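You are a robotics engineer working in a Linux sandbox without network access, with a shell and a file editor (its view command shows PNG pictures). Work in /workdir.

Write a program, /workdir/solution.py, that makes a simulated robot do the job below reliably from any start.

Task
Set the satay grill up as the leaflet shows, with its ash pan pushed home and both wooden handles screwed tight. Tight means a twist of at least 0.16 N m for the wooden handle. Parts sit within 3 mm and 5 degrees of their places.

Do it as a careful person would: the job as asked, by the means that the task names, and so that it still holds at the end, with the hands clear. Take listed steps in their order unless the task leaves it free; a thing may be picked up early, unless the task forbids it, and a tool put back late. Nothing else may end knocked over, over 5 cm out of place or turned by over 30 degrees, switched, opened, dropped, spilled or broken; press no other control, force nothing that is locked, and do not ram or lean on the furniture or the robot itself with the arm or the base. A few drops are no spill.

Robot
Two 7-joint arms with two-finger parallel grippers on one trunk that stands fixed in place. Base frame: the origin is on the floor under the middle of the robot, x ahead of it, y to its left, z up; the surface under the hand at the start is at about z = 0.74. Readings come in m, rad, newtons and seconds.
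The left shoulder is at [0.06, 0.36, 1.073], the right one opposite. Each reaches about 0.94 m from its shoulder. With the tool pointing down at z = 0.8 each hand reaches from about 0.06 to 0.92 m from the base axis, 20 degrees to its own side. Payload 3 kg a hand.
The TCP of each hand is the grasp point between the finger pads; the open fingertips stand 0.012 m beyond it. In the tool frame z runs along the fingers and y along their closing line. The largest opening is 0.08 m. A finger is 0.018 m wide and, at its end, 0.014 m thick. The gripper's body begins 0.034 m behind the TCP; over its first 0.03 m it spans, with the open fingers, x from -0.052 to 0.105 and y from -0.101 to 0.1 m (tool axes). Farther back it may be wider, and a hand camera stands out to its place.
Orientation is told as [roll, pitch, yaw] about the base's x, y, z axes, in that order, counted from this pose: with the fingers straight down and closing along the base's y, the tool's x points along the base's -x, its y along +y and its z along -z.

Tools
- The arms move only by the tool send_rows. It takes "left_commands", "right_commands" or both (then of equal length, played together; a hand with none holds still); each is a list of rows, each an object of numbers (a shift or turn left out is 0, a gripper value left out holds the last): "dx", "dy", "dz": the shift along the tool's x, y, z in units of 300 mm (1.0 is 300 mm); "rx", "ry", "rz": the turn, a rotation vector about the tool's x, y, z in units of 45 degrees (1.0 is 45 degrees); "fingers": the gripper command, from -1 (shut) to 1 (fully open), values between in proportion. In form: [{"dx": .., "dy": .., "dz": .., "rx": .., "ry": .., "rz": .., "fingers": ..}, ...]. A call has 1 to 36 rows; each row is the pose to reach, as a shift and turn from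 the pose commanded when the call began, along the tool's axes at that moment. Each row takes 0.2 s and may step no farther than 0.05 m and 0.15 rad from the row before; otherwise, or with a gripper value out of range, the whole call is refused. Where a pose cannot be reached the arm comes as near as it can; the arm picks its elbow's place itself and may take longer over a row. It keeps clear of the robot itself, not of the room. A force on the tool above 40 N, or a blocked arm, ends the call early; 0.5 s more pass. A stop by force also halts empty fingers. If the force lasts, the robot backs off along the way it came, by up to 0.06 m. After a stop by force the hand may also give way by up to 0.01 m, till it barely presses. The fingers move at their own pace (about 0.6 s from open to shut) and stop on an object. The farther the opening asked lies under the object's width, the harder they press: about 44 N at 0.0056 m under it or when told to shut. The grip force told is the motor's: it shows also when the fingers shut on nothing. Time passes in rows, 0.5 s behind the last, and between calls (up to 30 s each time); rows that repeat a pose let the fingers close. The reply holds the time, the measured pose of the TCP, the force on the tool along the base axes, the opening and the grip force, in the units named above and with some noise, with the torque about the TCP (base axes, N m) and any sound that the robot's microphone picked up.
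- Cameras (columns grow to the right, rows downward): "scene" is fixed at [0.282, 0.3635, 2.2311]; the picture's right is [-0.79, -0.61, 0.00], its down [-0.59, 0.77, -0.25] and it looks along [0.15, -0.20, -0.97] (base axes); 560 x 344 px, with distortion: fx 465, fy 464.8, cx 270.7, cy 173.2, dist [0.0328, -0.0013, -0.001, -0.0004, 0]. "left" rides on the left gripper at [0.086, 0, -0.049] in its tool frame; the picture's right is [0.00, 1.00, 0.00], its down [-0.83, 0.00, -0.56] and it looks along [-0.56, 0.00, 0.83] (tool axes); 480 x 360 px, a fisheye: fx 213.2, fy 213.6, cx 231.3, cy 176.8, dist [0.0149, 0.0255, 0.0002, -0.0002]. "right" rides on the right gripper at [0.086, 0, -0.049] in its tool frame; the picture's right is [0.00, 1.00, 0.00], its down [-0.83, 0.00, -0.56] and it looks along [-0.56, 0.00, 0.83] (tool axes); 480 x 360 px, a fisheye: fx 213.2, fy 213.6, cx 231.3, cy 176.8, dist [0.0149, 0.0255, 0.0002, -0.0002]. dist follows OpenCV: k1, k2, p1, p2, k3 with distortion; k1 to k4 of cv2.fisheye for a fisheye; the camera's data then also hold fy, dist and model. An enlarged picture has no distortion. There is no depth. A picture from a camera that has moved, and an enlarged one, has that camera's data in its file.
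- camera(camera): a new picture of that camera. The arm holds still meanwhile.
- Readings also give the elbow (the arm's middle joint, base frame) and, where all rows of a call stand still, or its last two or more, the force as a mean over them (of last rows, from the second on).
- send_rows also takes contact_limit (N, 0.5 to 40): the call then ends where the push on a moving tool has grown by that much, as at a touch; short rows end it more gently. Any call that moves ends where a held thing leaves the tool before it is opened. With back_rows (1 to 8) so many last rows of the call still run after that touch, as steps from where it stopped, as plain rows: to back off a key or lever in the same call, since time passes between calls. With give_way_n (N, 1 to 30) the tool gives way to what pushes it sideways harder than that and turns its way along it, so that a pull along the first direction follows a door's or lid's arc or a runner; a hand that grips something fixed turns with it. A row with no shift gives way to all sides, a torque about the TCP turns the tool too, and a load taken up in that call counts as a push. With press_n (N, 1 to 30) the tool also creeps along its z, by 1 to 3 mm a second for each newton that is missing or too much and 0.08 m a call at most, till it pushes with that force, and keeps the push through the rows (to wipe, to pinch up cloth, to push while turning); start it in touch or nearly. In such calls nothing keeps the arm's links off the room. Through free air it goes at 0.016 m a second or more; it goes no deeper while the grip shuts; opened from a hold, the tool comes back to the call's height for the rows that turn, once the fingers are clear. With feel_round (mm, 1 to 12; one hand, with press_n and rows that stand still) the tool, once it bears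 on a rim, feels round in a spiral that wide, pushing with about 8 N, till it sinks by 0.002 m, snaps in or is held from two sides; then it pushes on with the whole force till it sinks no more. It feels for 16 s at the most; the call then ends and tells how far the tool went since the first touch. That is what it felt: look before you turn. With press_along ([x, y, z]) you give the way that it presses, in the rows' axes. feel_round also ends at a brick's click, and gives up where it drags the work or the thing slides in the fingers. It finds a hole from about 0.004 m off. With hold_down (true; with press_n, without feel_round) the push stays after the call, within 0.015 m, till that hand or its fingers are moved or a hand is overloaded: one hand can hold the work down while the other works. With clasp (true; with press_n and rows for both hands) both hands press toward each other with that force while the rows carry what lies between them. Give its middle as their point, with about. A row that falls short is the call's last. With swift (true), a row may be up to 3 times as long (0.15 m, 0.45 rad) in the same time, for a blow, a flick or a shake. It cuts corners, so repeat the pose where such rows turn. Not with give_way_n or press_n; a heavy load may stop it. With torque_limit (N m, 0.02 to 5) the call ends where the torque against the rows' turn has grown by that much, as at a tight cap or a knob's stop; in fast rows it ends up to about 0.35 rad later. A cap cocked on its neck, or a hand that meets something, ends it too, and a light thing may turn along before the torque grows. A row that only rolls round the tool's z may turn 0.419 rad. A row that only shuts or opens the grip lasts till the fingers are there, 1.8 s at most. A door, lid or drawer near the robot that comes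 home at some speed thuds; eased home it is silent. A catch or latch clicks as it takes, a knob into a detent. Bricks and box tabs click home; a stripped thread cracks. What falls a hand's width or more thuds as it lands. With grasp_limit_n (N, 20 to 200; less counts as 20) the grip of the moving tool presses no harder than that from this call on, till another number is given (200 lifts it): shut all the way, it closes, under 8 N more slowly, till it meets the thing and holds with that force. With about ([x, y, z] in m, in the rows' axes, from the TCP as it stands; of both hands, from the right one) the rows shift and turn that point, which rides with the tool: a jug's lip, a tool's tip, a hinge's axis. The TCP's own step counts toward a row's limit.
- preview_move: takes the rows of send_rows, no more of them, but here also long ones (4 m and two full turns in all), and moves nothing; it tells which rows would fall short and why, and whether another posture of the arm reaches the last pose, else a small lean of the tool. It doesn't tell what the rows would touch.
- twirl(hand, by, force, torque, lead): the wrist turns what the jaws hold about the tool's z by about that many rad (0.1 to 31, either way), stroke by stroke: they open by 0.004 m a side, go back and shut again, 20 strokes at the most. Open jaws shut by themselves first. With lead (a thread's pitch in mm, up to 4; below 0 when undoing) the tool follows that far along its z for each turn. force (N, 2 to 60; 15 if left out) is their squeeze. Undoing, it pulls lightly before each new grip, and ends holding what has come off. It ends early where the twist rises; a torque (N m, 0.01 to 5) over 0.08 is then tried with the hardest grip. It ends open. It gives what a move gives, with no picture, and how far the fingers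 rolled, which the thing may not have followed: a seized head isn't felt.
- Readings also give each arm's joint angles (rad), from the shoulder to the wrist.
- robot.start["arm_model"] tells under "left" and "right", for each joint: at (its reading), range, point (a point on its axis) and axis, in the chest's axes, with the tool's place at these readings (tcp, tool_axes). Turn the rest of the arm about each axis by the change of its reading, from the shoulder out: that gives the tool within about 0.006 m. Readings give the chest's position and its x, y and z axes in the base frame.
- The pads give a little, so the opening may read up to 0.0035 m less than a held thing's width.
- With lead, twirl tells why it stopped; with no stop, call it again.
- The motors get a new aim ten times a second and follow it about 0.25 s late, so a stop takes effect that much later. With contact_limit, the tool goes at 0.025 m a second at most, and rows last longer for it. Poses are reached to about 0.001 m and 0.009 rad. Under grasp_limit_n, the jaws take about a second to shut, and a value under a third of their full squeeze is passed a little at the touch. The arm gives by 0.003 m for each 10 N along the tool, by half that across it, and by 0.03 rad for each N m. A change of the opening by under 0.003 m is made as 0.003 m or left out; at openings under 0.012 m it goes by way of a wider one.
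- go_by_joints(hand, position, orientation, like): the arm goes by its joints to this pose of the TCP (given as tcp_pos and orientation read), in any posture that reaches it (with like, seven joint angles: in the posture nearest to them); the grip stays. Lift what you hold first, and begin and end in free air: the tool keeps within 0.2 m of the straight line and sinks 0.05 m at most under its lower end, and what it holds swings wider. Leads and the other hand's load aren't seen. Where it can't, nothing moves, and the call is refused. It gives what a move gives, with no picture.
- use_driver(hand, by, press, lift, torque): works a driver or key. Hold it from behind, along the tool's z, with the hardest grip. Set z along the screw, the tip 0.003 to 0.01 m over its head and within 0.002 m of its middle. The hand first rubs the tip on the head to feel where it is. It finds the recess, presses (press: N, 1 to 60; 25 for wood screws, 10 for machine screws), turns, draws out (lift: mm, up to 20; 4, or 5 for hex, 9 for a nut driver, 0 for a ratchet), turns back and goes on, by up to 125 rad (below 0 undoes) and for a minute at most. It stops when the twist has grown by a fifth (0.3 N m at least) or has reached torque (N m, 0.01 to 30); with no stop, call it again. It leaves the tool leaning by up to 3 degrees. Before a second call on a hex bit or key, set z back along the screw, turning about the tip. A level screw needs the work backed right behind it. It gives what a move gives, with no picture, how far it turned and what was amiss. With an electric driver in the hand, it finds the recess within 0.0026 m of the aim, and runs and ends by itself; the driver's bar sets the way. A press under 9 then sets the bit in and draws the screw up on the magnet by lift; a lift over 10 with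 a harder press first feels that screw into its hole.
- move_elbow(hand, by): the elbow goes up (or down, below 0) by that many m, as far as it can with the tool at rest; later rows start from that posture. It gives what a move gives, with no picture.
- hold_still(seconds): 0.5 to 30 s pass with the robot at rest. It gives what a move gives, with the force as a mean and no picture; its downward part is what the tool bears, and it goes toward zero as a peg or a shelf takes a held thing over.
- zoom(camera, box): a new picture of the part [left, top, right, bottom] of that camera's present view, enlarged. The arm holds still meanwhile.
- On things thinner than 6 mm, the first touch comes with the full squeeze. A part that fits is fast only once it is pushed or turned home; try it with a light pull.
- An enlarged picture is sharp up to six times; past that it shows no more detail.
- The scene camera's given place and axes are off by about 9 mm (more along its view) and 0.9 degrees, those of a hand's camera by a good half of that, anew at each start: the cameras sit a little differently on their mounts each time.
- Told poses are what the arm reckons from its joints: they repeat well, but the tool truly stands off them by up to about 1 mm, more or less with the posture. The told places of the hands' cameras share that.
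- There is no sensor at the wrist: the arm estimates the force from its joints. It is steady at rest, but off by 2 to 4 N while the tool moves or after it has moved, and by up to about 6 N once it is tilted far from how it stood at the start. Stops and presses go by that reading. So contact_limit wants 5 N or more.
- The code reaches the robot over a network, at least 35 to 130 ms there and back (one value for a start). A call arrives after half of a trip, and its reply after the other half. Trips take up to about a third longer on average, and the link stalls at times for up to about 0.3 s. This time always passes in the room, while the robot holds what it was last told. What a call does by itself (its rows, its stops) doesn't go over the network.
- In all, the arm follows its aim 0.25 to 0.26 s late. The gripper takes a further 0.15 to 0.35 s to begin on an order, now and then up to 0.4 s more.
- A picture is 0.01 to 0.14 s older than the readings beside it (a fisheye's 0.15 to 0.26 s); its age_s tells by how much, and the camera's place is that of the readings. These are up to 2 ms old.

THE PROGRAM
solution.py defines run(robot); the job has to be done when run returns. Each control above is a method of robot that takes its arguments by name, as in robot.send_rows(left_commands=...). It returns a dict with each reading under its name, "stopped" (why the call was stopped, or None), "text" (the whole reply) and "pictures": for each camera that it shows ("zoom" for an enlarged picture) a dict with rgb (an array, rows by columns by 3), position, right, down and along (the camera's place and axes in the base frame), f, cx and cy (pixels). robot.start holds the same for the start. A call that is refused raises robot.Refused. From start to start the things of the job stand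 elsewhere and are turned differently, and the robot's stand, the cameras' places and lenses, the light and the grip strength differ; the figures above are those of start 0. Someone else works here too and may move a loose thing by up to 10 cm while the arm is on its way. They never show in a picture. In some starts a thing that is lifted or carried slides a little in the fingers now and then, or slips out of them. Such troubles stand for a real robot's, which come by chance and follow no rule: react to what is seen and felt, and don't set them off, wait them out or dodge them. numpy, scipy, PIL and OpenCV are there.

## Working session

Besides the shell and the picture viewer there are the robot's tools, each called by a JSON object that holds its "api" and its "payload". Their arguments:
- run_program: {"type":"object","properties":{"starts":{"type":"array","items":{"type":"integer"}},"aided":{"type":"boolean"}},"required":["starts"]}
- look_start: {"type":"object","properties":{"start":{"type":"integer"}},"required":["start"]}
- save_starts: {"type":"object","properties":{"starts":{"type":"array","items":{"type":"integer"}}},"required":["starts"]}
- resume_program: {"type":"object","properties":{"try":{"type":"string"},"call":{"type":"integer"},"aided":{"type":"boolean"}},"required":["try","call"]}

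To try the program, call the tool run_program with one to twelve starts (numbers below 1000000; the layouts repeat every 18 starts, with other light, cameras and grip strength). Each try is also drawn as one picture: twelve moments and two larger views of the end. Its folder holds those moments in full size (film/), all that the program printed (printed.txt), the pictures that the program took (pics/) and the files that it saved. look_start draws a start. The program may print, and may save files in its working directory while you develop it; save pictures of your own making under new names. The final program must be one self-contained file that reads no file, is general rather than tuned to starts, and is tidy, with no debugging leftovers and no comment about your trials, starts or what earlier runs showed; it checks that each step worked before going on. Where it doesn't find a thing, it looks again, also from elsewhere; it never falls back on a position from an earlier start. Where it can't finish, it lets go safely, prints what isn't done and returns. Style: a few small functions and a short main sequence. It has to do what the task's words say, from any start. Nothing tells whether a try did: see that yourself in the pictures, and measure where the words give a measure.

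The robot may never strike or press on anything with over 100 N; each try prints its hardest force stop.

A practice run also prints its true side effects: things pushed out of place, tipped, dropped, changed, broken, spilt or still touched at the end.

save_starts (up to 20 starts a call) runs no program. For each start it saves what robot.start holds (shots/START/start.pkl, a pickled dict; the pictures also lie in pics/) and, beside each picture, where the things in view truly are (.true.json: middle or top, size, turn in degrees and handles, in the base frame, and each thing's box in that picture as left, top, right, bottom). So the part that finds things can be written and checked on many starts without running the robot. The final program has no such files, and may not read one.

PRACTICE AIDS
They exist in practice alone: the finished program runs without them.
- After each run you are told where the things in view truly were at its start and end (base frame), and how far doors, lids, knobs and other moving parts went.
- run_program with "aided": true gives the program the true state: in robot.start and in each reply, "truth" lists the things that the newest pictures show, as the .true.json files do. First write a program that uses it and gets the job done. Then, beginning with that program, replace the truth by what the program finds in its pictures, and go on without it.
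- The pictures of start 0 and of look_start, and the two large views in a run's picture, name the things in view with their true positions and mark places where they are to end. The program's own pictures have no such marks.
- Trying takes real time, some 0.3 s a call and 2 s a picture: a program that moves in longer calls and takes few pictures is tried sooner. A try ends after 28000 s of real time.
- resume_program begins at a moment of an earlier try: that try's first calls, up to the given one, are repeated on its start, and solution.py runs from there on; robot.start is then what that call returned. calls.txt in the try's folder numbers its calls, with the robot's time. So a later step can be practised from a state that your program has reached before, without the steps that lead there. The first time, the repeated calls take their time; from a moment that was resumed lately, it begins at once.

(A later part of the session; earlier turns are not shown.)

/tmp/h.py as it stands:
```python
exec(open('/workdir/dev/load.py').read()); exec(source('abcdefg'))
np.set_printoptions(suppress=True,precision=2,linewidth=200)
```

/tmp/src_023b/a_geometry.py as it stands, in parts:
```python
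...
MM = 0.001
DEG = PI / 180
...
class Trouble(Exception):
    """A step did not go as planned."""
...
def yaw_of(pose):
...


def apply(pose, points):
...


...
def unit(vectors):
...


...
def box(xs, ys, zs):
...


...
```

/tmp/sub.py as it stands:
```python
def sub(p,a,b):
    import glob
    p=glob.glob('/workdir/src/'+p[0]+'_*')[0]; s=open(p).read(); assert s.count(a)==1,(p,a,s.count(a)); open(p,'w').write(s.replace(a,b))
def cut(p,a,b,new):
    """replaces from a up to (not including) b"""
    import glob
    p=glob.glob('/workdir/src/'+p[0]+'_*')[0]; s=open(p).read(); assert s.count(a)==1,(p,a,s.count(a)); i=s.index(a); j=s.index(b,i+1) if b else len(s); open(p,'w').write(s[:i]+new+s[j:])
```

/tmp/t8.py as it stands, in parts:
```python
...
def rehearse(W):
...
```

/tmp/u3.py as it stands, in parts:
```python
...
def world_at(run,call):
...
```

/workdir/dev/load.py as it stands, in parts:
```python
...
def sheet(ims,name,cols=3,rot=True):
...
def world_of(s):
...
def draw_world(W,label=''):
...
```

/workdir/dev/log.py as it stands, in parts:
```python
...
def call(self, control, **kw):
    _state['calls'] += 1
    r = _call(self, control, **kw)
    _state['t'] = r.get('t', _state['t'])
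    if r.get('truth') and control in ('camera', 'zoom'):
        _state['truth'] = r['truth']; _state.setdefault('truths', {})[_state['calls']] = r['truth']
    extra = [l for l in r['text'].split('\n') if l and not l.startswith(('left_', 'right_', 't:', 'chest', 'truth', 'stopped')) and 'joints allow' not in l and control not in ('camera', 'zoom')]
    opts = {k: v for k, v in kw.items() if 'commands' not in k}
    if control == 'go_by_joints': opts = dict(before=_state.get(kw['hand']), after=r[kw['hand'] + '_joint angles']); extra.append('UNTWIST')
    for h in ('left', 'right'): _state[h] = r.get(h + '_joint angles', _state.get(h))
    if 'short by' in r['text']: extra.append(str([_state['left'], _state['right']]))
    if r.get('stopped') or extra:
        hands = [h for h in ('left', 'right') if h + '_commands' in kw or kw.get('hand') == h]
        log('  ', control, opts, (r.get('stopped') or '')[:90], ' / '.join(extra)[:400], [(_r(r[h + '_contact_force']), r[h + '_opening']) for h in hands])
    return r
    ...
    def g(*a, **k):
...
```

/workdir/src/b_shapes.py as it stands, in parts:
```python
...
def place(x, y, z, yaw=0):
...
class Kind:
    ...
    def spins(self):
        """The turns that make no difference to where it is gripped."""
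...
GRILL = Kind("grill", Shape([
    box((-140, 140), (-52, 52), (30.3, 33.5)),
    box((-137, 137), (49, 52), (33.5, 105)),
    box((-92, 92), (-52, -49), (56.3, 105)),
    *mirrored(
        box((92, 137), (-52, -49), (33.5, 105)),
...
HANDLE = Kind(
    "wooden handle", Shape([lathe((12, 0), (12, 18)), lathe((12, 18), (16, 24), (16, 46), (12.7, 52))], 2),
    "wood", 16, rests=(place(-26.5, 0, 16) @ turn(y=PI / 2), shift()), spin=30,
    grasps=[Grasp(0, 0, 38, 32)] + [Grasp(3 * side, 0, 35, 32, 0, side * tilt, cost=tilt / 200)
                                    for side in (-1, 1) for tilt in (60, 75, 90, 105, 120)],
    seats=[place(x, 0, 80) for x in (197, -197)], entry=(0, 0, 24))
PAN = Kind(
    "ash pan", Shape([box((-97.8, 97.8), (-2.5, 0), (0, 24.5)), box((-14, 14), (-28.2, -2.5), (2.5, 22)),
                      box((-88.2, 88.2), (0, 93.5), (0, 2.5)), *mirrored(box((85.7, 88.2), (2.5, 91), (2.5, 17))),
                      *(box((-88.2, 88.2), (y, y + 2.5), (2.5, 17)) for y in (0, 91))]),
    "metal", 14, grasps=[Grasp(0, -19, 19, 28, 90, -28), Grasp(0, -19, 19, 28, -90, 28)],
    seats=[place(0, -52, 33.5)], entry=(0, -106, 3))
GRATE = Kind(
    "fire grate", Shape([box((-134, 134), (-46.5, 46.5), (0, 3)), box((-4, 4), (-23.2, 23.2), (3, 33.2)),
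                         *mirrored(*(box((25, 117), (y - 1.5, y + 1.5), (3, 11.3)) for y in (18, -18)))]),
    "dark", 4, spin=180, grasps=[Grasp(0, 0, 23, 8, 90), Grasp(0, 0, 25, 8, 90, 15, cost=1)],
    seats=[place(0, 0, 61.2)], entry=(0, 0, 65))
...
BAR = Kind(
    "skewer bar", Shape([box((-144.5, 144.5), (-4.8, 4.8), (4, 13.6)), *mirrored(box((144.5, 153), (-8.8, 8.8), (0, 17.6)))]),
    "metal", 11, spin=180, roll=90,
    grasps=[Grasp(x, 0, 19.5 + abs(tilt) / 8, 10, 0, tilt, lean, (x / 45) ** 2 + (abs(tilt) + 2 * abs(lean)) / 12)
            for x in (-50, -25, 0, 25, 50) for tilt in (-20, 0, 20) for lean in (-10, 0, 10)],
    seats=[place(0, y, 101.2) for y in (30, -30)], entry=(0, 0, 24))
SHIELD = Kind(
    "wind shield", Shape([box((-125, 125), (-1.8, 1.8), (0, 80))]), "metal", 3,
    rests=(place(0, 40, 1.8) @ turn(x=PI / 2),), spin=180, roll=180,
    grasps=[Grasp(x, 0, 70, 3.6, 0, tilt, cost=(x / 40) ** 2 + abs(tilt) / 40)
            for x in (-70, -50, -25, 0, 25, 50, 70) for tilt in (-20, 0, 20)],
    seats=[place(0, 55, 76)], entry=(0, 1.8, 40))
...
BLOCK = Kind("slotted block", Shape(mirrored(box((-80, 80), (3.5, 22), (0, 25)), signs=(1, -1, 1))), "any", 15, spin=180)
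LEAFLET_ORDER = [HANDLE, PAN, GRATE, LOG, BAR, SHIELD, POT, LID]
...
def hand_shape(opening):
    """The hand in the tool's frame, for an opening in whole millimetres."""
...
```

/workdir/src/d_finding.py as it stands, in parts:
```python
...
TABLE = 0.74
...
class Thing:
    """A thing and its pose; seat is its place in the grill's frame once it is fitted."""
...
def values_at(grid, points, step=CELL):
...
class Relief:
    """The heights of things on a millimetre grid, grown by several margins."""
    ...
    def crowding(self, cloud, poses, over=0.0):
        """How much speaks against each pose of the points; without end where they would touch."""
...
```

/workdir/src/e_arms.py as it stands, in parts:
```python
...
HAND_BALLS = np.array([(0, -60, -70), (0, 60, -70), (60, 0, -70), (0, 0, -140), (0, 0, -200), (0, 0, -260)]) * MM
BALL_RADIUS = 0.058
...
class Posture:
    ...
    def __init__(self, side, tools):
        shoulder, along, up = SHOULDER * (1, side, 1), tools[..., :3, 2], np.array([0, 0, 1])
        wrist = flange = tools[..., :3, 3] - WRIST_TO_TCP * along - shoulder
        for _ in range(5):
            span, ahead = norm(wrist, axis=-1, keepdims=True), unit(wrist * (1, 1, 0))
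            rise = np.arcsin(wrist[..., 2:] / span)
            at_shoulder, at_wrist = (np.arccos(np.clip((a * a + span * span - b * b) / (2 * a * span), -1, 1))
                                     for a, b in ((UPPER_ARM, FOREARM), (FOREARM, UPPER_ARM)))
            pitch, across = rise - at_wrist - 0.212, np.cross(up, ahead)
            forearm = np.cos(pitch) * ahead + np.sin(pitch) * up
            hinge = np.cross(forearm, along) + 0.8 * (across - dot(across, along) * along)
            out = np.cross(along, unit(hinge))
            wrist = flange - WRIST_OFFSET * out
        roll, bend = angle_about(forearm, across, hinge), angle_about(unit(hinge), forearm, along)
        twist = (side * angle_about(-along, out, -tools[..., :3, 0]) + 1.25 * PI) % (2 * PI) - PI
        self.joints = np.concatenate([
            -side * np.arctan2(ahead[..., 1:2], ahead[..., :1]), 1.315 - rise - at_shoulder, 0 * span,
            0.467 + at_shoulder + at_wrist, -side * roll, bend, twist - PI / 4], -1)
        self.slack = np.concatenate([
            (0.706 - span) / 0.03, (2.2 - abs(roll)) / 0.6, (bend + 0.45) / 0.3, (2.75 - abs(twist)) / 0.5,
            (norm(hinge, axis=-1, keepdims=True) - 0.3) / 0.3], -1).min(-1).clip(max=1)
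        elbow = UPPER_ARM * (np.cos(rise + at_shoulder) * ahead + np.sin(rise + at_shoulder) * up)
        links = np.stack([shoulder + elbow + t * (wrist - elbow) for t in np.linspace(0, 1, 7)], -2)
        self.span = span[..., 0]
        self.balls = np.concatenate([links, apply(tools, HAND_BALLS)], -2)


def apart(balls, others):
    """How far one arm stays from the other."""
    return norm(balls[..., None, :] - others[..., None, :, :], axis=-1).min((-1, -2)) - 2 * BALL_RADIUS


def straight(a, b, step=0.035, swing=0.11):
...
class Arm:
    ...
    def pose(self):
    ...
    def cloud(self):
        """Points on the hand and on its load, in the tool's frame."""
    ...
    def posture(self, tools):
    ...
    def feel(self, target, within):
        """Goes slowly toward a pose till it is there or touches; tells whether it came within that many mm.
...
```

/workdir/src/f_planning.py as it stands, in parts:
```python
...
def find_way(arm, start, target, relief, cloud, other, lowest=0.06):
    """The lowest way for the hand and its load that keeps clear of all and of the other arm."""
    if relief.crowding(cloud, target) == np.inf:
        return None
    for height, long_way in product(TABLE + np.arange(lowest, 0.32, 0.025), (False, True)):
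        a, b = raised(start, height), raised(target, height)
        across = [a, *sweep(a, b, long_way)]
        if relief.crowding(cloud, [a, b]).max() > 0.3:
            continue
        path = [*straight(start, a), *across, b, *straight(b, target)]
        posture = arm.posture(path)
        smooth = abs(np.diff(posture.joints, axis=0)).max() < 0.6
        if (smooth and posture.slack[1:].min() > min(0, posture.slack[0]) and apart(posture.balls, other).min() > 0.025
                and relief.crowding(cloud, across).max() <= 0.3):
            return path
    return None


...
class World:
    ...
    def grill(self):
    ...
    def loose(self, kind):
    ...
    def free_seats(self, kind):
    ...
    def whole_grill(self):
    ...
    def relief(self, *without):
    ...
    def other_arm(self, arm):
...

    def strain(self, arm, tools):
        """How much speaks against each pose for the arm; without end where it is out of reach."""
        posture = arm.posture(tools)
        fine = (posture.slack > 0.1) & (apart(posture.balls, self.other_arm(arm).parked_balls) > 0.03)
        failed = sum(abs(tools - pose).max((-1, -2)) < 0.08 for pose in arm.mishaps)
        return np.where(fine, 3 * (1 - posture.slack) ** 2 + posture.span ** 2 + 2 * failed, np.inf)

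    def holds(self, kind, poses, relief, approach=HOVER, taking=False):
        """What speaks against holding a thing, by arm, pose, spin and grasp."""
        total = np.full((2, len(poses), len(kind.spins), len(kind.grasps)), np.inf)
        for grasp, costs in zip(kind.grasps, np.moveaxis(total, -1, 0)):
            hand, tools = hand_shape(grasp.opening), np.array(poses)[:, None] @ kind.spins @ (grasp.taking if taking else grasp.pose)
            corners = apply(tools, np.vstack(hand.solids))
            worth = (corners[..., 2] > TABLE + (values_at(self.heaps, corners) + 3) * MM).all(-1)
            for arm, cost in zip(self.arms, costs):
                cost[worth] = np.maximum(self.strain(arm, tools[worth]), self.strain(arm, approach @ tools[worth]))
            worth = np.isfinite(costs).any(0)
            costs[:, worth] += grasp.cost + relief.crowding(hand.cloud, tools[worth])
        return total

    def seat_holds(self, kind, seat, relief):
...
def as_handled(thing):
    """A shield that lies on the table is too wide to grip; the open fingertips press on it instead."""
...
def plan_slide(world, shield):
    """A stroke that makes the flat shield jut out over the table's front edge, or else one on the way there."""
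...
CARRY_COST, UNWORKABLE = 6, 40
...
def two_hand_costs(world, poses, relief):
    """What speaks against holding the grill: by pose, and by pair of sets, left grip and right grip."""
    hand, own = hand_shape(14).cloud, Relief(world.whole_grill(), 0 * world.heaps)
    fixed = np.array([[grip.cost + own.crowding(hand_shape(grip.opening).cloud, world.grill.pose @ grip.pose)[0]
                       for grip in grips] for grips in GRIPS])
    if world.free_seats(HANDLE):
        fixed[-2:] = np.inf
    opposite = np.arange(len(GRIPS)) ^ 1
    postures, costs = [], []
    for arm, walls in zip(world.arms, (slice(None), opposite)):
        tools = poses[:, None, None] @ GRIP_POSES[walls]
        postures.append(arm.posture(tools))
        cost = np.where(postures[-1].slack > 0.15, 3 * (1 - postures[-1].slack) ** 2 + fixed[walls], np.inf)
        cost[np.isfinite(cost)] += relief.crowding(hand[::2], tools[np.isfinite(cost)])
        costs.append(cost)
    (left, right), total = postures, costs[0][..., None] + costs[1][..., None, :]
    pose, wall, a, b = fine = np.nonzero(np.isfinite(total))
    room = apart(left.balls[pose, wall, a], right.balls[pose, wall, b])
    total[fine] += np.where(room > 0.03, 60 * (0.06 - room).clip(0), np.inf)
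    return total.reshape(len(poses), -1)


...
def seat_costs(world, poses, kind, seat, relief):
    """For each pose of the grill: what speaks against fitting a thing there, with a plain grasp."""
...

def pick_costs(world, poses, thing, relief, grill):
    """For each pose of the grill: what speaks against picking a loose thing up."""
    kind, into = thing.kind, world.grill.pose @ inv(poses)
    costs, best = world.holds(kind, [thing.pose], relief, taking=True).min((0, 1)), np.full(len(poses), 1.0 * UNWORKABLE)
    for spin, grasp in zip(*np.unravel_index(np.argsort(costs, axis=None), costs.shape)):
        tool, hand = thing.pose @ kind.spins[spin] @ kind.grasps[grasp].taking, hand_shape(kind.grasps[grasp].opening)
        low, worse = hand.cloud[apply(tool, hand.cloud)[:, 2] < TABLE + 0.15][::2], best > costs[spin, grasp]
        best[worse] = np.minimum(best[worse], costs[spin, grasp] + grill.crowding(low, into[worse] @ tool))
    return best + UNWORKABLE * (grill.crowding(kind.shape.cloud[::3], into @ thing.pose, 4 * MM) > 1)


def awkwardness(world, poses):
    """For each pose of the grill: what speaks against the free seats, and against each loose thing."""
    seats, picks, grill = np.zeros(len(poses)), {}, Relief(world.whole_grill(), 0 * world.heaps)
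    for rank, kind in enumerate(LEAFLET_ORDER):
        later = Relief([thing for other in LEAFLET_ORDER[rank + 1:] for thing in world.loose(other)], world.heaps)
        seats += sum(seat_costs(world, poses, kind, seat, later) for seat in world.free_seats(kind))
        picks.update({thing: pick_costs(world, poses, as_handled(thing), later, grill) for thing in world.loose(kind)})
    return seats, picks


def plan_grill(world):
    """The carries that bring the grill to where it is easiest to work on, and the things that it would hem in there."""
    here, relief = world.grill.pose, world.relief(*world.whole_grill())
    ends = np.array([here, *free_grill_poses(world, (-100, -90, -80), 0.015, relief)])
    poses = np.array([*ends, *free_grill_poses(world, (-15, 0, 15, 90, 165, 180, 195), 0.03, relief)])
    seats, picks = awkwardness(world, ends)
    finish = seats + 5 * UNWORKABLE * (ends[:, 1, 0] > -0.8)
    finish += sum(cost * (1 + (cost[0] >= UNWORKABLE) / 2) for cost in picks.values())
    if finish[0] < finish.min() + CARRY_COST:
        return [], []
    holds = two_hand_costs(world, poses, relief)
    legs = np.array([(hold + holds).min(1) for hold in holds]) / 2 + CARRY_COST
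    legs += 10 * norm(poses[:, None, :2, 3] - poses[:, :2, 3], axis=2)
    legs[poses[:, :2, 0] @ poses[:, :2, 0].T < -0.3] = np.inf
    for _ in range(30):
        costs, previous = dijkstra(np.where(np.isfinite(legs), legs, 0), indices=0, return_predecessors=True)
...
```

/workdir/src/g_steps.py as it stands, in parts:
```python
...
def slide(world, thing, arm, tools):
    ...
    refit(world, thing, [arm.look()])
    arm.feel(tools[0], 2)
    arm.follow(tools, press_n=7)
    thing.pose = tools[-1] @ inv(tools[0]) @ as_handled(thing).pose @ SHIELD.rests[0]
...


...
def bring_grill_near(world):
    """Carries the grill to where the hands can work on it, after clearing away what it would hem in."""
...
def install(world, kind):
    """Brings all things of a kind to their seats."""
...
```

```bash
cd /workdir && sed -i "s/'truth', 'stopped'))/'truth', 'stopped', 'hardest', 'stops so'))/" dev/log.py && python - <<'E'
exec(open('/tmp/sub.py').read())
sub('e','''        self.balls = np.concatenate([links, apply(tools, HAND_BALLS)], -2)
''','''        self.balls = np.concatenate([links, apply(tools, HAND_BALLS)], -2)
        self.wrist = links[..., -1:, :] + 0.07 * np.stack([-forearm, 0 * wrist, unit(hinge), -unit(hinge)], -2)

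    def headroom(self, relief):
        """How far the wrist and the end of the forearm stay above everything."""
        points = self.wrist[..., None, :] + BALL_RADIUS * unit(box((-2, 0, 2), (-2, 0, 2), (-1, -3)))
        return (points[..., 2] - TABLE - values_at(relief.floors[-1], points, MM) * MM).min((-1, -2))
''')
E
cat > /tmp/u8.py <<'E'
__name__='x'; exec(open('/tmp/u3.py').read())
W=world_at('025_start89',731); sh=W.loose(SHIELD)[0]; a,T=plan_slide(W,sh); print(T[0], a.posture(T).headroom(W.relief(sh))/MM); print(a.posture(T[0]).wrist, apply(inv(W.grill.pose),a.posture(T[0]).wrist))
exec(open('/tmp/t8.py').read().split('\n',1)[1].split('if __name__')[0])
_p=perform
def perform(W,m):
    rel=W.relief(m.thing); h=[m.arm.posture(P@m.grasp.pose).headroom(rel)/MM for P in (m.start,m.end)]; _p(W,m)
    if min(h)<45: print(s,out[-1],np.round(h))
_c=carry_grill
def carry_grill(W,c):
    rel=W.relief(*W.whole_grill()); h=[a.posture(c.path@g.pose).headroom(rel).min()/MM for a,g in zip(W.arms,c.grips)]; _c(W,c)
    if min(h)<45: print(s,out[-1],np.round(h))
for s in map(int,sys.argv[1:]):
    W=world_of(s); out=[]; rehearse(W)
E
(python /tmp/u8.py 0 1 2 3 4 5 6 7 8 > /tmp/o_a.txt 2>&1 &  python /tmp/u8.py 9 10 11 12 13 14 15 16 17 > /tmp/o_b.txt 2>&1; wait); cat /tmp/o_a.txt; tail -n +14 /tmp/o_b.txt
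```

```text
[[ 0.91  0.01  0.42  0.76]
 [ 0.01 -1.    0.01  0.24]
 [ 0.42  0.   -0.91  0.76]
 [ 0.    0.    0.    1.  ]] [-16.75 -16.37 -17.3  -18.   -18.48 -18.74 -18.79 -18.66 -18.34 -17.87 -17.24 -16.48 -15.61 -14.62 -13.55 -12.39 -11.17  -9.88 -10.55 -16.92 -15.52 -16.09 -16.65 -15.19 -16.98 -15.51 -14.04]
[[0.56 0.26 0.97]
 [0.6  0.26 0.91]
 [0.61 0.33 0.92]
 [0.58 0.19 0.9 ]] [[-0.04 -0.    0.23]
 [-0.02  0.03  0.17]
 [-0.09  0.05  0.18]
 [ 0.04 -0.    0.16]]
0 bar l9 [ 26. 117.]
5 bar r4 [ 32. 133.]
12 han l6>0.55,-0.20 [ 81. -25.]
12 bar r13>0.50,0.15 [ 38. 116.]
16 han r2>0.48,-0.15 [  8. 129.]
17 bar l4 [ 23. 137.]
```

```bash
cd /workdir && python - <<'E'
exec(open('/tmp/sub.py').read())
cut('e','    def headroom','\n\ndef apart','''    def ease(self, relief):
        """The slack, or less where the wrist or the end of the forearm comes down near something."""
        points = self.wrist[..., None, :] + BALL_RADIUS * unit(box((-2, 0, 2), (-2, 0, 2), (-1, -3)))
        room = (points[..., 2] - TABLE - values_at(relief.floors[-1], points, MM) * MM).min((-1, -2))
        return np.minimum(self.slack, (room - 0.005) / 0.03)
''')
sub('f','''        smooth = abs(np.diff(posture.joints, axis=0)).max() < 0.6
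        if (smooth and posture.slack[1:].min() > min(0, posture.slack[0]) and apart''','''        smooth, ease = abs(np.diff(posture.joints, axis=0)).max() < 0.6, posture.ease(relief)
        if (smooth and ease.min() >= min(0, ease[0]) and apart''')
cut('f','    def strain','    def holds','''    def strain(self, arm, tools, relief):
        """How much speaks against each pose for the arm; without end where it is out of reach."""
        posture = arm.posture(tools)
        ease = posture.ease(relief)
        fine = (ease > 0.1) & (apart(posture.balls, self.other_arm(arm).parked_balls) > 0.03)
        failed = sum(abs(tools - pose).max((-1, -2)) < 0.08 for pose in arm.mishaps)
        return np.where(fine, 3 * (1 - ease) ** 2 + posture.span ** 2 + 2 * failed, np.inf)

''')
sub('f','np.maximum(self.strain(arm, tools[worth]), self.strain(arm, approach @ tools[worth]))','self.strain(arm, np.array([tools[worth], approach @ tools[worth]]), relief).max(0)')
sub('f','''        cost = np.where(postures[-1].slack > 0.15, 3 * (1 - postures[-1].slack) ** 2 + fixed[walls], np.inf)
''','''        ease = postures[-1].ease(relief)
        cost = np.where(ease > 0.15, 3 * (1 - ease) ** 2 + fixed[walls], np.inf)
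''')
sub('g','''    arm.feel(tools[0], 2)
''','''    if not arm.feel(tools[0], 3):
        raise Trouble(f"the hand met something on its way to the {thing.kind.name}")
''')
E
sed -n '/^def find_way/,/^@data/p' src/f_planning.py | head -20
python /tmp/u5.py; (python /tmp/t8.py 0 1 2 3 4 5 6 7 8 > /tmp/o_c.txt 2>&1 &  python /tmp/t8.py 9 10 11 12 13 14 15 16 17 > /tmp/o_d.txt 2>&1; wait); cat /tmp/o_c.txt /tmp/o_d.txt | sed 's/ | /|/g; s/CARRY ([^)]*) \[\(-*[0-9]*\)[^|]*/C\1/g'
```

```text
def find_way(arm, start, target, relief, cloud, other, lowest=0.06):
    """The lowest way for the hand and its load that keeps clear of all and of the other arm."""
    if relief.crowding(cloud, target) == np.inf:
        return None
    for height, long_way in product(TABLE + np.arange(lowest, 0.32, 0.025), (False, True)):
        a, b = raised(start, height), raised(target, height)
        across = [a, *sweep(a, b, long_way)]
        if relief.crowding(cloud, [a, b]).max() > 0.3:
            continue
        path = [*straight(start, a), *across, b, *straight(b, target)]
        posture = arm.posture(path)
        smooth, ease = abs(np.diff(posture.joints, axis=0)).max() < 0.6, posture.ease(relief)
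        if (smooth and ease.min() >= min(0, ease[0]) and apart(posture.balls, other).min() > 0.025
                and relief.crowding(cloud, across).max() <= 0.3):
            return path
    return None


@dataclass
slide left [0.72 0.24] [0.43 0.17] z [-0.17 -0.39 -0.91] turn 7 0s
move wind shield left [3] seat True tool [0.77 0.64 0.  ] [0.35 0.19 0.74] 0s
none
1 [] 3.4557602405548096
[0.57 0.2  0.76] -80.0 [array([-0.2 ,  0.  ,  0.12]), array([0.2 , 0.  , 0.12])]
none
0 (0.71 0.10 -90)|han r6>0.50,-0.35|han r0|han r2>0.63,-0.04|han l0|pan l1|gra l0|log l4|log l4|C-90|bar r22|bar l3>0.80,0.40|bar l22|shi l10|pot r1|lid r1 23
1 (0.70 0.06 -91)|C-90|han l7>0.63,-0.13|han r0|han r8>0.63,-0.13|han l0|pan r1|gra l0|log l4|log l4|bar r22|bar r4|shi l10|pot r1|lid r1 11
2 (0.82 0.16 -96)|C-138|han r7>0.67,0.00|han l0|han r1>0.67,0.00|han r0|pan l1|gra l0|log l4|log l4|C-197|bar r10|bar r22>0.50,0.15|bar l22|shi l10|pot l1|lid r1 17
3 (0.73 0.02 -89)|C-138|han r8>0.65,-0.12|han r0|han r2>0.65,-0.12|han l0|pan r1|gra l0|log l4|log l4|bar r22|bar r13|shi l10|pot r1|lid r1 11
4 (0.78 0.13 -87)|C-90|han l6>0.50,0.50|han l0|han r7>0.65,0.02|han r0|pan r1|gra l0|log l4|log l4|bar l22|bar l10|shi l10|pot r1|lid r1 13
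5 (0.82 0.04 -97)|pan l0>0.55,0.05|C-138|han r7>0.62,-0.10|han r0|han r6>0.55,-0.10|han l0|pan l0|gra l0|log l4|log l1|bar r22|bar r4|shi l7|pot r0|lid r1 14
6 (0.71 0.05 -95)|han r6>0.45,-0.50|han r0|han r8>0.61,-0.08|han l0|pan l1|gra l0|log l4|log l4|bar r22|bar l13|shi l10|pot r1|lid r1 12
7 (0.72 0.12 89)|C90|C-90|han r8>0.58,-0.01|han r0|han r6>0.58,-0.01|han l0|pan r1|gra l0|log l4|log l3|bar r22|bar l4|shi l10|pot r1|lid r1 12
8 (0.70 0.17 87)|C90|C-90|han r7>0.63,0.05|han l0|han r7>0.63,0.05|han l0|pan r1|gra l0|log l4|log l4|bar l22|bar r22>0.45,0.10|bar l22|shi l10|pot l1|lid r1 14
9 (0.66 0.06 -98)|han r7>0.56,-0.07|han r0|han r6>0.40,-0.30|han l0|pan r1|gra l0|log l4|log l4|bar r22|bar r22|shi l10|pot r1|lid r1 10
10 (0.82 0.04 84)|pan r1>0.70,-0.50|log l4>0.60,0.55|C138|C90|C-70|han r6>0.60,-0.50|han r0|han r4>0.60,-0.47|han r6>0.58,-0.07|han l0|pan r1|gra l1|log l4|log l4|bar r22|bar r13|shi l10|pot r0|lid r1 19
11 (0.76 0.11 86)|C90|C-90|han r6>0.55,-0.30|han r0|bar r22>0.50,-0.35|bar r22>0.55,-0.35|wooden handle FAIL|pan l1|gra l1|log l4|log l1|bar r13|bar r22>0.50,0.05|bar l22|shi l10|pot r0|lid r1 11
12 (0.71 0.17 -91)|han r6>0.45,-0.35|han r0|han r6>0.45,-0.20|han l0|pan r0|gra l0|log l4|log l4|bar l22|bar r13>0.50,0.15|bar l22|shi l10|pot l1|lid r1 12
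13 (0.74 0.11 -96)|han r6>0.50,-0.40|han r0|han l6>0.50,0.50|han l0|pan r1|gra l0|log l4|log l4|bar l13|bar r22>0.45,0.05|bar l22|shi l9|pot r1|lid r1 12
14 (0.71 0.03 -92)|han r6>0.45,-0.40|han r0|han r2>0.61,-0.11|han l0|pan r1|gra l0|log l4|log l4|bar r22|bar r13|shi l9|pot r1|lid r1 11
15 (0.74 0.10 -88)|han r6>0.55,-0.25|han r0|han l6>0.50,0.50|han l0|pan l1|gra l0|log l4|log l4|bar l22|bar r22>0.45,0.10|bar l22|shi l9|pot r1|lid r1 12
16 (0.67 0.05 -90)|C-90|han r8>0.52,-0.10|han r0|han r2>0.48,-0.15|han l6>0.45,0.45|han l0|pan l0|gra l0|log l4|log l0>0.45,0.20|log l4|bar r4|bar r3|shi l10|pot r1|lid r1 18
17 (0.62 0.20 -90)|C-90|han r8>0.47,0.03|han l0|han l3>0.45,-0.12|han r6>0.45,-0.10|han r0|pan r1|gra l0|log l4|log l1|bar r22|bar r4|shi l10|pot r1|lid r1 14
```

```bash
cd /workdir && sed -n '11,15p' /tmp/o_b.txt; cat > /tmp/u9.py <<'E'
__name__='x'; exec(open('/tmp/t8.py').read())
s=11; W=world_of(11); out=[]; bring_grill_near(W); im=draw_world(W)
for h in W.loose(HANDLE):
    rel=W.relief(h); print(h.middle,h.pose[:3,2])
    for gi,g in enumerate(HANDLE.grasps):
        for sp in HANDLE.spins:
            T=h.pose@sp@g.taking
            if abs(T[2,1])<0.1 and T[2,2]<-0.3:
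                P=W.arms[1].posture(T); e=P.ease(rel); sl=P.slack; P.slack=P.slack*0+99
                print(gi,'slack %.2f room %.0f'%(sl,P.ease(rel)*30+5),rel.crowding(hand_shape(g.opening).cloud,T),P.wrist[1])
sheet([im],'pics/u5.png',1,False)
E
python /tmp/u9.py
```

```text
 [ 0.04 -0.    0.16]]
10 bar r13 [ 32. 139.]
11 han r10>0.56,-0.33 [-49. 133.]
12 han l6>0.55,-0.20 [ 81. -25.]
12 bar r13>0.50,0.15 [ 38. 116.]
[ 0.86589132 -0.15763127  0.756     ] [ 8.69571967e-01 -4.93806231e-01  2.22044605e-16]
1 slack -4.50 room 143 [1.] [ 0.88454542 -0.22732692  0.97398374]
2 slack -3.03 room 145 [0.] [ 0.83556674 -0.20440898  0.97658998]
3 slack -1.70 room 76 [0.] [ 0.78821056 -0.18287379  0.966     ]
4 slack -0.61 room 24 [0.] [ 0.74540774 -0.16449623  0.94372615]
5 slack 0.17 room -11 [0.] [ 0.71109461 -0.15445273  0.91420534]
6 slack -4.50 room 143 [inf] [ 0.88454542 -0.22732692  0.97398374]
7 slack -3.03 room 145 [3.] [ 0.83556674 -0.20440898  0.97658998]
8 slack -1.70 room 76 [0.] [ 0.78821056 -0.18287379  0.966     ]
9 slack -0.61 room 24 [0.] [ 0.74540774 -0.16449623  0.94372615]
10 slack 0.17 room -11 [0.] [ 0.71109461 -0.15445273  0.91420534]
[ 0.77967121 -0.31624692  0.756     ] [-9.00680259e-01  4.34482533e-01  2.22044605e-16]
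1 slack 1.00 room 57 [0.] [ 0.60340294 -0.30220787  0.90803658]
2 slack 1.00 room 99 [0.] [ 0.63897518 -0.30622355  0.9405917 ]
3 slack 1.00 room 150 [0.] [ 0.68376184 -0.31821799  0.966     ]
4 slack 0.83 room 171 [0.] [ 0.73426269 -0.33615663  0.97953149]
5 slack -0.89 room 163 [0.] [ 0.7865622  -0.35887907  0.97854927]
6 slack 1.00 room 57 [1.] [ 0.60340294 -0.30220787  0.90803658]
7 slack 1.00 room 99 [0.] [ 0.63897518 -0.30622355  0.9405917 ]
8 slack 1.00 room 150 [0.] [ 0.68376184 -0.31821799  0.966     ]
9 slack 0.83 room 171 [0.] [ 0.73426269 -0.33615663  0.97953149]
10 slack -0.89 room 163 [0.] [ 0.7865622  -0.35887907  0.97854927]
```

View /workdir/pics/u5.png

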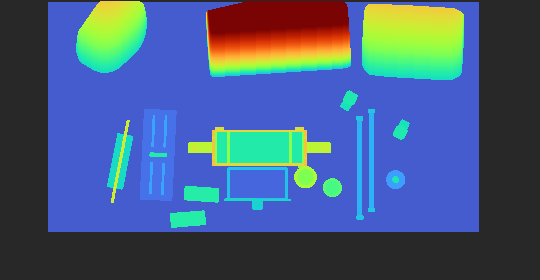

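```bash
cd /workdir && python - <<'E'
exec(open('/tmp/sub.py').read())
cut('e','        self.wrist = links','\n\ndef apart','''        self.wrist = links[..., -1:, :] + 0.07 * np.stack([-forearm, 0 * wrist, unit(hinge), -unit(hinge)], -2)

    def ease(self, relief, moved=np.eye(4)):
        """The slack, or less where the wrist or the end of the forearm comes down near something."""
        points = apply(moved, self.wrist)[..., None, :] + BALL_RADIUS * unit(box((-2, 0, 2), (-2, 0, 2), (-1, -3)))
        room = (points[..., 2] - TABLE - values_at(relief.floors[-1], points, MM) * MM).min((-1, -2))
        return np.minimum(self.slack, room / 0.03)
''')
cut('f','def pick_costs','def plan_grill','''def pick_costs(world, poses, thing, relief, grill):
    """For each pose of the grill: what speaks against picking a loose thing up."""
    kind, into = thing.kind, world.grill.pose @ inv(poses)
    costs, best = world.holds(kind, [thing.pose], relief, taking=True)[:, 0], np.full(len(poses), 1.0 * UNWORKABLE)
    for hold in zip(*np.unravel_index(np.argsort(costs, axis=None)[:np.isfinite(costs).sum()], costs.shape)):
        arm, spin, grasp = world.arms[hold[0]], kind.spins[hold[1]], kind.grasps[hold[2]]
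        tool, hand = thing.pose @ spin @ grasp.taking, hand_shape(grasp.opening).cloud
        low = hand[apply(tool, hand)[:, 2] < TABLE + 0.16][::2]
        worse = (best > costs[hold]) & (arm.posture(tool).ease(grill, into) > 0.15)
        best[worse] = np.minimum(best[worse], costs[hold] + grill.crowding(low, into[worse] @ tool))
    return best + UNWORKABLE * (grill.crowding(kind.shape.cloud[::3], into @ thing.pose, 4 * MM) > 1)


def awkwardness(world, poses):
    """For each pose of the grill: what speaks against the free seats, and against each loose thing."""
    seats, picks = np.zeros(len(poses)), {}
    for rank, kind in enumerate(LEAFLET_ORDER):
        fitted = [Thing(other, world.grill.pose @ seat)
                  for other in LEAFLET_ORDER[:rank + (len(kind.seats) > 1)] for seat in world.free_seats(other)]
        grill = Relief(world.whole_grill() + fitted, 0 * world.heaps)
        later = Relief([thing for other in LEAFLET_ORDER[rank + 1:] for thing in world.loose(other)], world.heaps)
        seats += sum(seat_costs(world, poses, kind, seat, later) for seat in world.free_seats(kind))
        picks.update({thing: pick_costs(world, poses, as_handled(thing), later, grill) for thing in world.loose(kind)})
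    return seats, picks


''')
E
cat > /tmp/reh.sh <<'E'
cd /workdir; (python /tmp/t8.py 0 1 2 3 4 5 6 7 8 > /tmp/o_c.txt 2>&1 &  python /tmp/t8.py 9 10 11 12 13 14 15 16 17 > /tmp/o_d.txt 2>&1; wait); cat /tmp/o_c.txt /tmp/o_d.txt | sed 's/ | /|/g; s/CARRY (\([^)]*\)) \[\(-*[0-9]*\)[^|]*/C\2(\1)/g; s/0\././g; s/han /h/g; s/log /L/g; s/bar /b/g'
E
python /tmp/u5.py; bash /tmp/reh.sh
```

```text
slide left [0.72 0.24] [0.43 0.17] z [-0.17 -0.39 -0.91] turn 7 0s
move wind shield left [3] seat True tool [0.77 0.64 0.  ] [0.35 0.19 0.74] 0s
none
1 [] 4.070431232452393
[0.5  0.18 0.76] -80.0 [array([-0.2 ,  0.  ,  0.12]), array([0.2 , 0.  , 0.12])]
slide left [0.76 0.37] [0.66 0.53] z [ 0.42  0.01 -0.91] turn 61 3s
slide left [0.63 0.51] [0.38 0.5 ] z [ 0. -0. -1.] turn 0 0s
move wind shield left [1] seat True tool [ 0.5  -0.86  0.07] [0.28 0.47 0.74] 0s
0 (.71 .10 -90)|hr6>.50,-.35|hr0|hr2>.63,-.04|hl0|pan l1|gra l0|Ll4|Ll4|C-90(.64 .17 -90)|br22|bl18|shi l10|pot r1|lid r1 30
1 (.70 .06 -91)|C-90(.70 .02 -80)|hl7>.63,-.13|hr0|hr8>.63,-.13|hl0|pan r1|gra l0|Ll4|Ll4|br22|br4|shi l10|pot r1|lid r1 16
2 (.82 .16 -96)|C-138(.74 .15 -100)|hr7>.63,.03|hl0|hr1>.63,.03|hr0|Ll6>.55,-.25|pot r1>.55,-.35|Ll4>.55,-.05|Lr4>.65,-.35|ash pan FAIL|gra l0|Ll3|Lr4>.55,.10|Ll4|br10|br13>.50,.15|bl22|shi l10|pot r1|lid r1 21
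3 (.73 .02 -89)|C-138(.71 .04 -80)|hr8>.65,-.12|hr0|hr2>.65,-.12|hl0|pan r1|gra l0|Ll4|Ll4|br22|br13|shi l10|pot r1|lid r1 18
4 (.78 .13 -87)|C-90(.74 .15 -90)|hl6>.50,.50|hl0|hr7>.65,.02|hr0|pan r1|gra l0|Ll4|Ll4|bl22|bl10|shi l10|pot r1|lid r1 21
5 (.82 .04 -97)|pan l1>.55,.05|C-138(.71 .05 -90)|hr7>.62,-.09|hr0|hr7>.62,-.09|hl0|pan l0|gra l1|Ll4|Ll0>.55,.15|Ll4|br22|br4|shi l10|pot l1|lid r1 21
6 (.71 .05 -95)|hr6>.45,-.50|hr0|hr8>.61,-.08|hl0|pan l1|gra l0|Ll4|Ll4|br22|bl13|shi l10|pot r1|lid r1 16
7 (.72 .12 89)|C90(.59 .11 0)|C-90(.73 .12 -90)|hr7>.64,-.01|hl0|hr6>.50,-.30|hr0|pan r1|gra l0|Ll4|Ll1|bl13|bl10|shi l10|pot r1|lid r1 17
8 (.70 .17 87)|C90(.59 -.10 -0)|C-90(.74 .17 -100)|hr7>.63,.05|hl0|hr7>.63,.05|hl0|pan r1|gra l0|Ll4|Ll4|bl22|br22>.45,.10|bl22|shi l10|pot l1|lid r1 20
9 (.66 .06 -98)|hr7>.56,-.07|hr0|hr6>.40,-.30|hl0|pan r1|gra l0|Ll4|Ll4|br22|br22|shi l10|pot r1|lid r1 17
10 (.82 .04 84)|pan r1>.70,-.50|Ll4>.60,.55|C138(.68 .02 90)|C90(.68 .02 0)|C-70(.71 .05 -100)|hr6>.60,-.50|hr0|hr4>.60,-.47|hr6>.60,-.07|hl0|pan r1|gra l1|Ll4|Ll4|br22|br13|shi l10|pot r0|lid r1 26
11 (.76 .11 86)|pan r0>.60,-.45|C138(.65 .05 -0)|C-90(.76 .14 -90)|hr6>.55,.10|hl0|hr10>.74,-.28|hr6>.55,-.10|hr0|pan r1|gra l0|Ll4|Ll4|br10|bl4|shi l9|pot r1|lid r1 25
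12 (.71 .17 -91)|hr6>.45,-.35|hr0|hr6>.45,-.20|hl0|pan r0|gra l0|Ll4|Ll4|bl22|br13>.50,.15|bl22|shi l10|pot l1|lid r1 19
13 (.74 .11 -96)|hr6>.50,-.40|hr0|hl6>.50,.50|hl0|pan r1|gra l0|Ll4|Ll4|bl13|br22>.45,.05|bl22|shi l9|pot r1|lid r1 19
14 (.71 .03 -92)|hr6>.45,-.40|hr0|hr2>.61,-.11|hl0|pan r1|gra l0|Ll4|Ll4|br22|br13|shi l9|pot r1|lid r1 15
15 (.74 .10 -88)|hr6>.55,-.25|hr0|hl6>.50,.50|hl0|pan l1|gra l0|Ll4|Ll4|bl22|br22>.45,.10|bl22|shi l9|pot r1|lid r1 17
16 (.67 .05 -90)|C-90(.62 .04 -90)|hr8>.53,-.10|hr0|hr2>.47,-.16|hl6>.45,.45|hl0|pan l0|gra l0|Ll4|Ll0>.45,.15|Ll4|br13|br12|shi l10|pot r1|lid r1 19
17 (.62 .20 -90)|C-90(.54 .17 -90)|hr8>.46,.03|hl0|hl8>.46,.03|hl0|pan r1|gra l0|Ll4|Ll1|br22|br4|shi l10|pot r1|lid r1 19
```

```bash
cd /workdir && cat > /tmp/u9.py <<'E'
__name__='x'; exec(open('/tmp/t8.py').read())
s=2; W=world_of(2); out=[]; i0=draw_world(W); bring_grill_near(W); install(W,HANDLE); im=draw_world(W)
p=W.loose(PAN)[0]; rel=W.relief(p); print(W.holds(PAN,[p.pose],rel,taking=True).ravel(), W.seat_holds(PAN,PAN.seats[0],rel).ravel())
print(awkwardness(W,W.grill.pose[None])[1][p])
for a in W.arms:
  for g in PAN.grasps:
    for nm,P in (('pick',p.pose),('seat',W.grill.pose@PAN.seats[0]),('entry',W.grill.pose@place(*PAN.entry)@PAN.seats[0])):
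        T=P@g.pose; Q=a.posture(T); print(a.name,nm,'%.2f %.2f'%(Q.slack,Q.ease(rel)),rel.crowding(hand_shape(g.opening).cloud,T),rel.crowding(PAN.shape.cloud,P),end=' | ')
    print()
sheet([i0,im],'pics/u5.png',2,False)
E
python /tmp/u9.py
```

```text
[inf inf inf inf] [4.26126595 4.26126595 3.4547347  3.4547347 ]
[80.]
left pick 1.00 1.00 [inf] [inf] | left seat 1.00 1.00 [3.] [inf] | left entry 0.39 0.39 [0.] [0.3] | 
left pick 1.00 1.00 [inf] [inf] | left seat 1.00 1.00 [3.] [inf] | left entry 0.39 0.39 [0.] [0.3] | 
right pick -1.22 -1.22 [inf] [inf] | right seat 1.00 1.00 [3.] [inf] | right entry 1.00 1.00 [0.] [0.3] | 
right pick -1.22 -1.22 [inf] [inf] | right seat 1.00 1.00 [3.] [inf] | right entry 1.00 1.00 [0.] [0.3] | 
```

View /workdir/pics/u5.png

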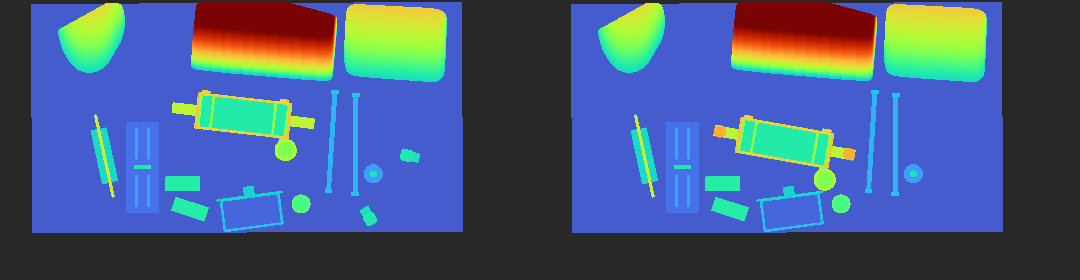

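```bash
cd /workdir && cat > /tmp/u10.py <<'E'
exec(open('/tmp/h.py').read())
ims=[];gaps=[]
for s in range(18):
    W=world_of(s); ims.append(cv2.resize(draw_world(W,s)[10:260,20:520],None,fx=0.8,fy=0.8,interpolation=cv2.INTER_AREA))
    T=[t for t in W.things if t.kind is not BLOCK]; C=[apply(t.pose,t.kind.shape.cloud)[:,:2] for t in T]
    g=sorted(round(cdist(C[i][::2],C[j][::2]).min()*1000) for i in range(len(T)) for j in range(i)); print(s,g[:6],[round(yaw_of(t.pose)/DEG) for t in T if t.kind in(GRILL,PAN,GRATE,BAR,SHIELD)])
sheet(ims,'pics/u5.png',4,False)
E
python /tmp/u10.py
```

```text
0 [19, 27, 35, 38, 38, 42] [-90, 1, -84, 89, 7, 157]
1 [23, 24, 25, 31, 31, 37] [-91, 2, -91, 174, 10, 145]
2 [23, 25, 25, 36, 40, 40] [-96, 0, 98, 0, 176, 12]
3 [18, 27, 27, 28, 41, 47] [-89, 176, -94, 0, 57, 147]
4 [31, 37, 37, 38, 44, 45] [-87, 5, -90, 171, 178, 163]
5 [22, 25, 26, 30, 34, 36] [-97, 1, 86, 0, 1, 7]
6 [23, 28, 33, 34, 37, 41] [-95, 2, -92, 0, 6, 24]
7 [23, 27, 30, 35, 36, 41] [89, 3, -88, 174, -1, 9]
8 [24, 29, 29, 32, 37, 37] [87, 0, -92, 106, 2, 164]
9 [17, 30, 32, 33, 36, 37] [-98, 3, -92, 174, -1, 169]
10 [21, 29, 30, 30, 31, 35] [84, 0, -86, 0, 3, 4]
11 [21, 21, 33, 34, 37, 39] [86, 177, -90, 0, 0, 169]
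12 [24, 27, 27, 28, 29, 33] [-91, -1, -83, -1, 3, 160]
13 [30, 30, 30, 33, 38, 39] [-96, -2, -89, 6, 0, 156]
14 [28, 31, 34, 40, 50, 51] [-92, 0, -104, 3, 3, 176]
15 [27, 28, 32, 37, 41, 42] [-88, 1, -86, 3, 74, 167]
16 [18, 21, 23, 26, 32, 36] [-90, 2, -85, 0, 0, 11]
17 [17, 21, 22, 22, 39, 49] [-90, 1, -89, 89, 175, 171]
```

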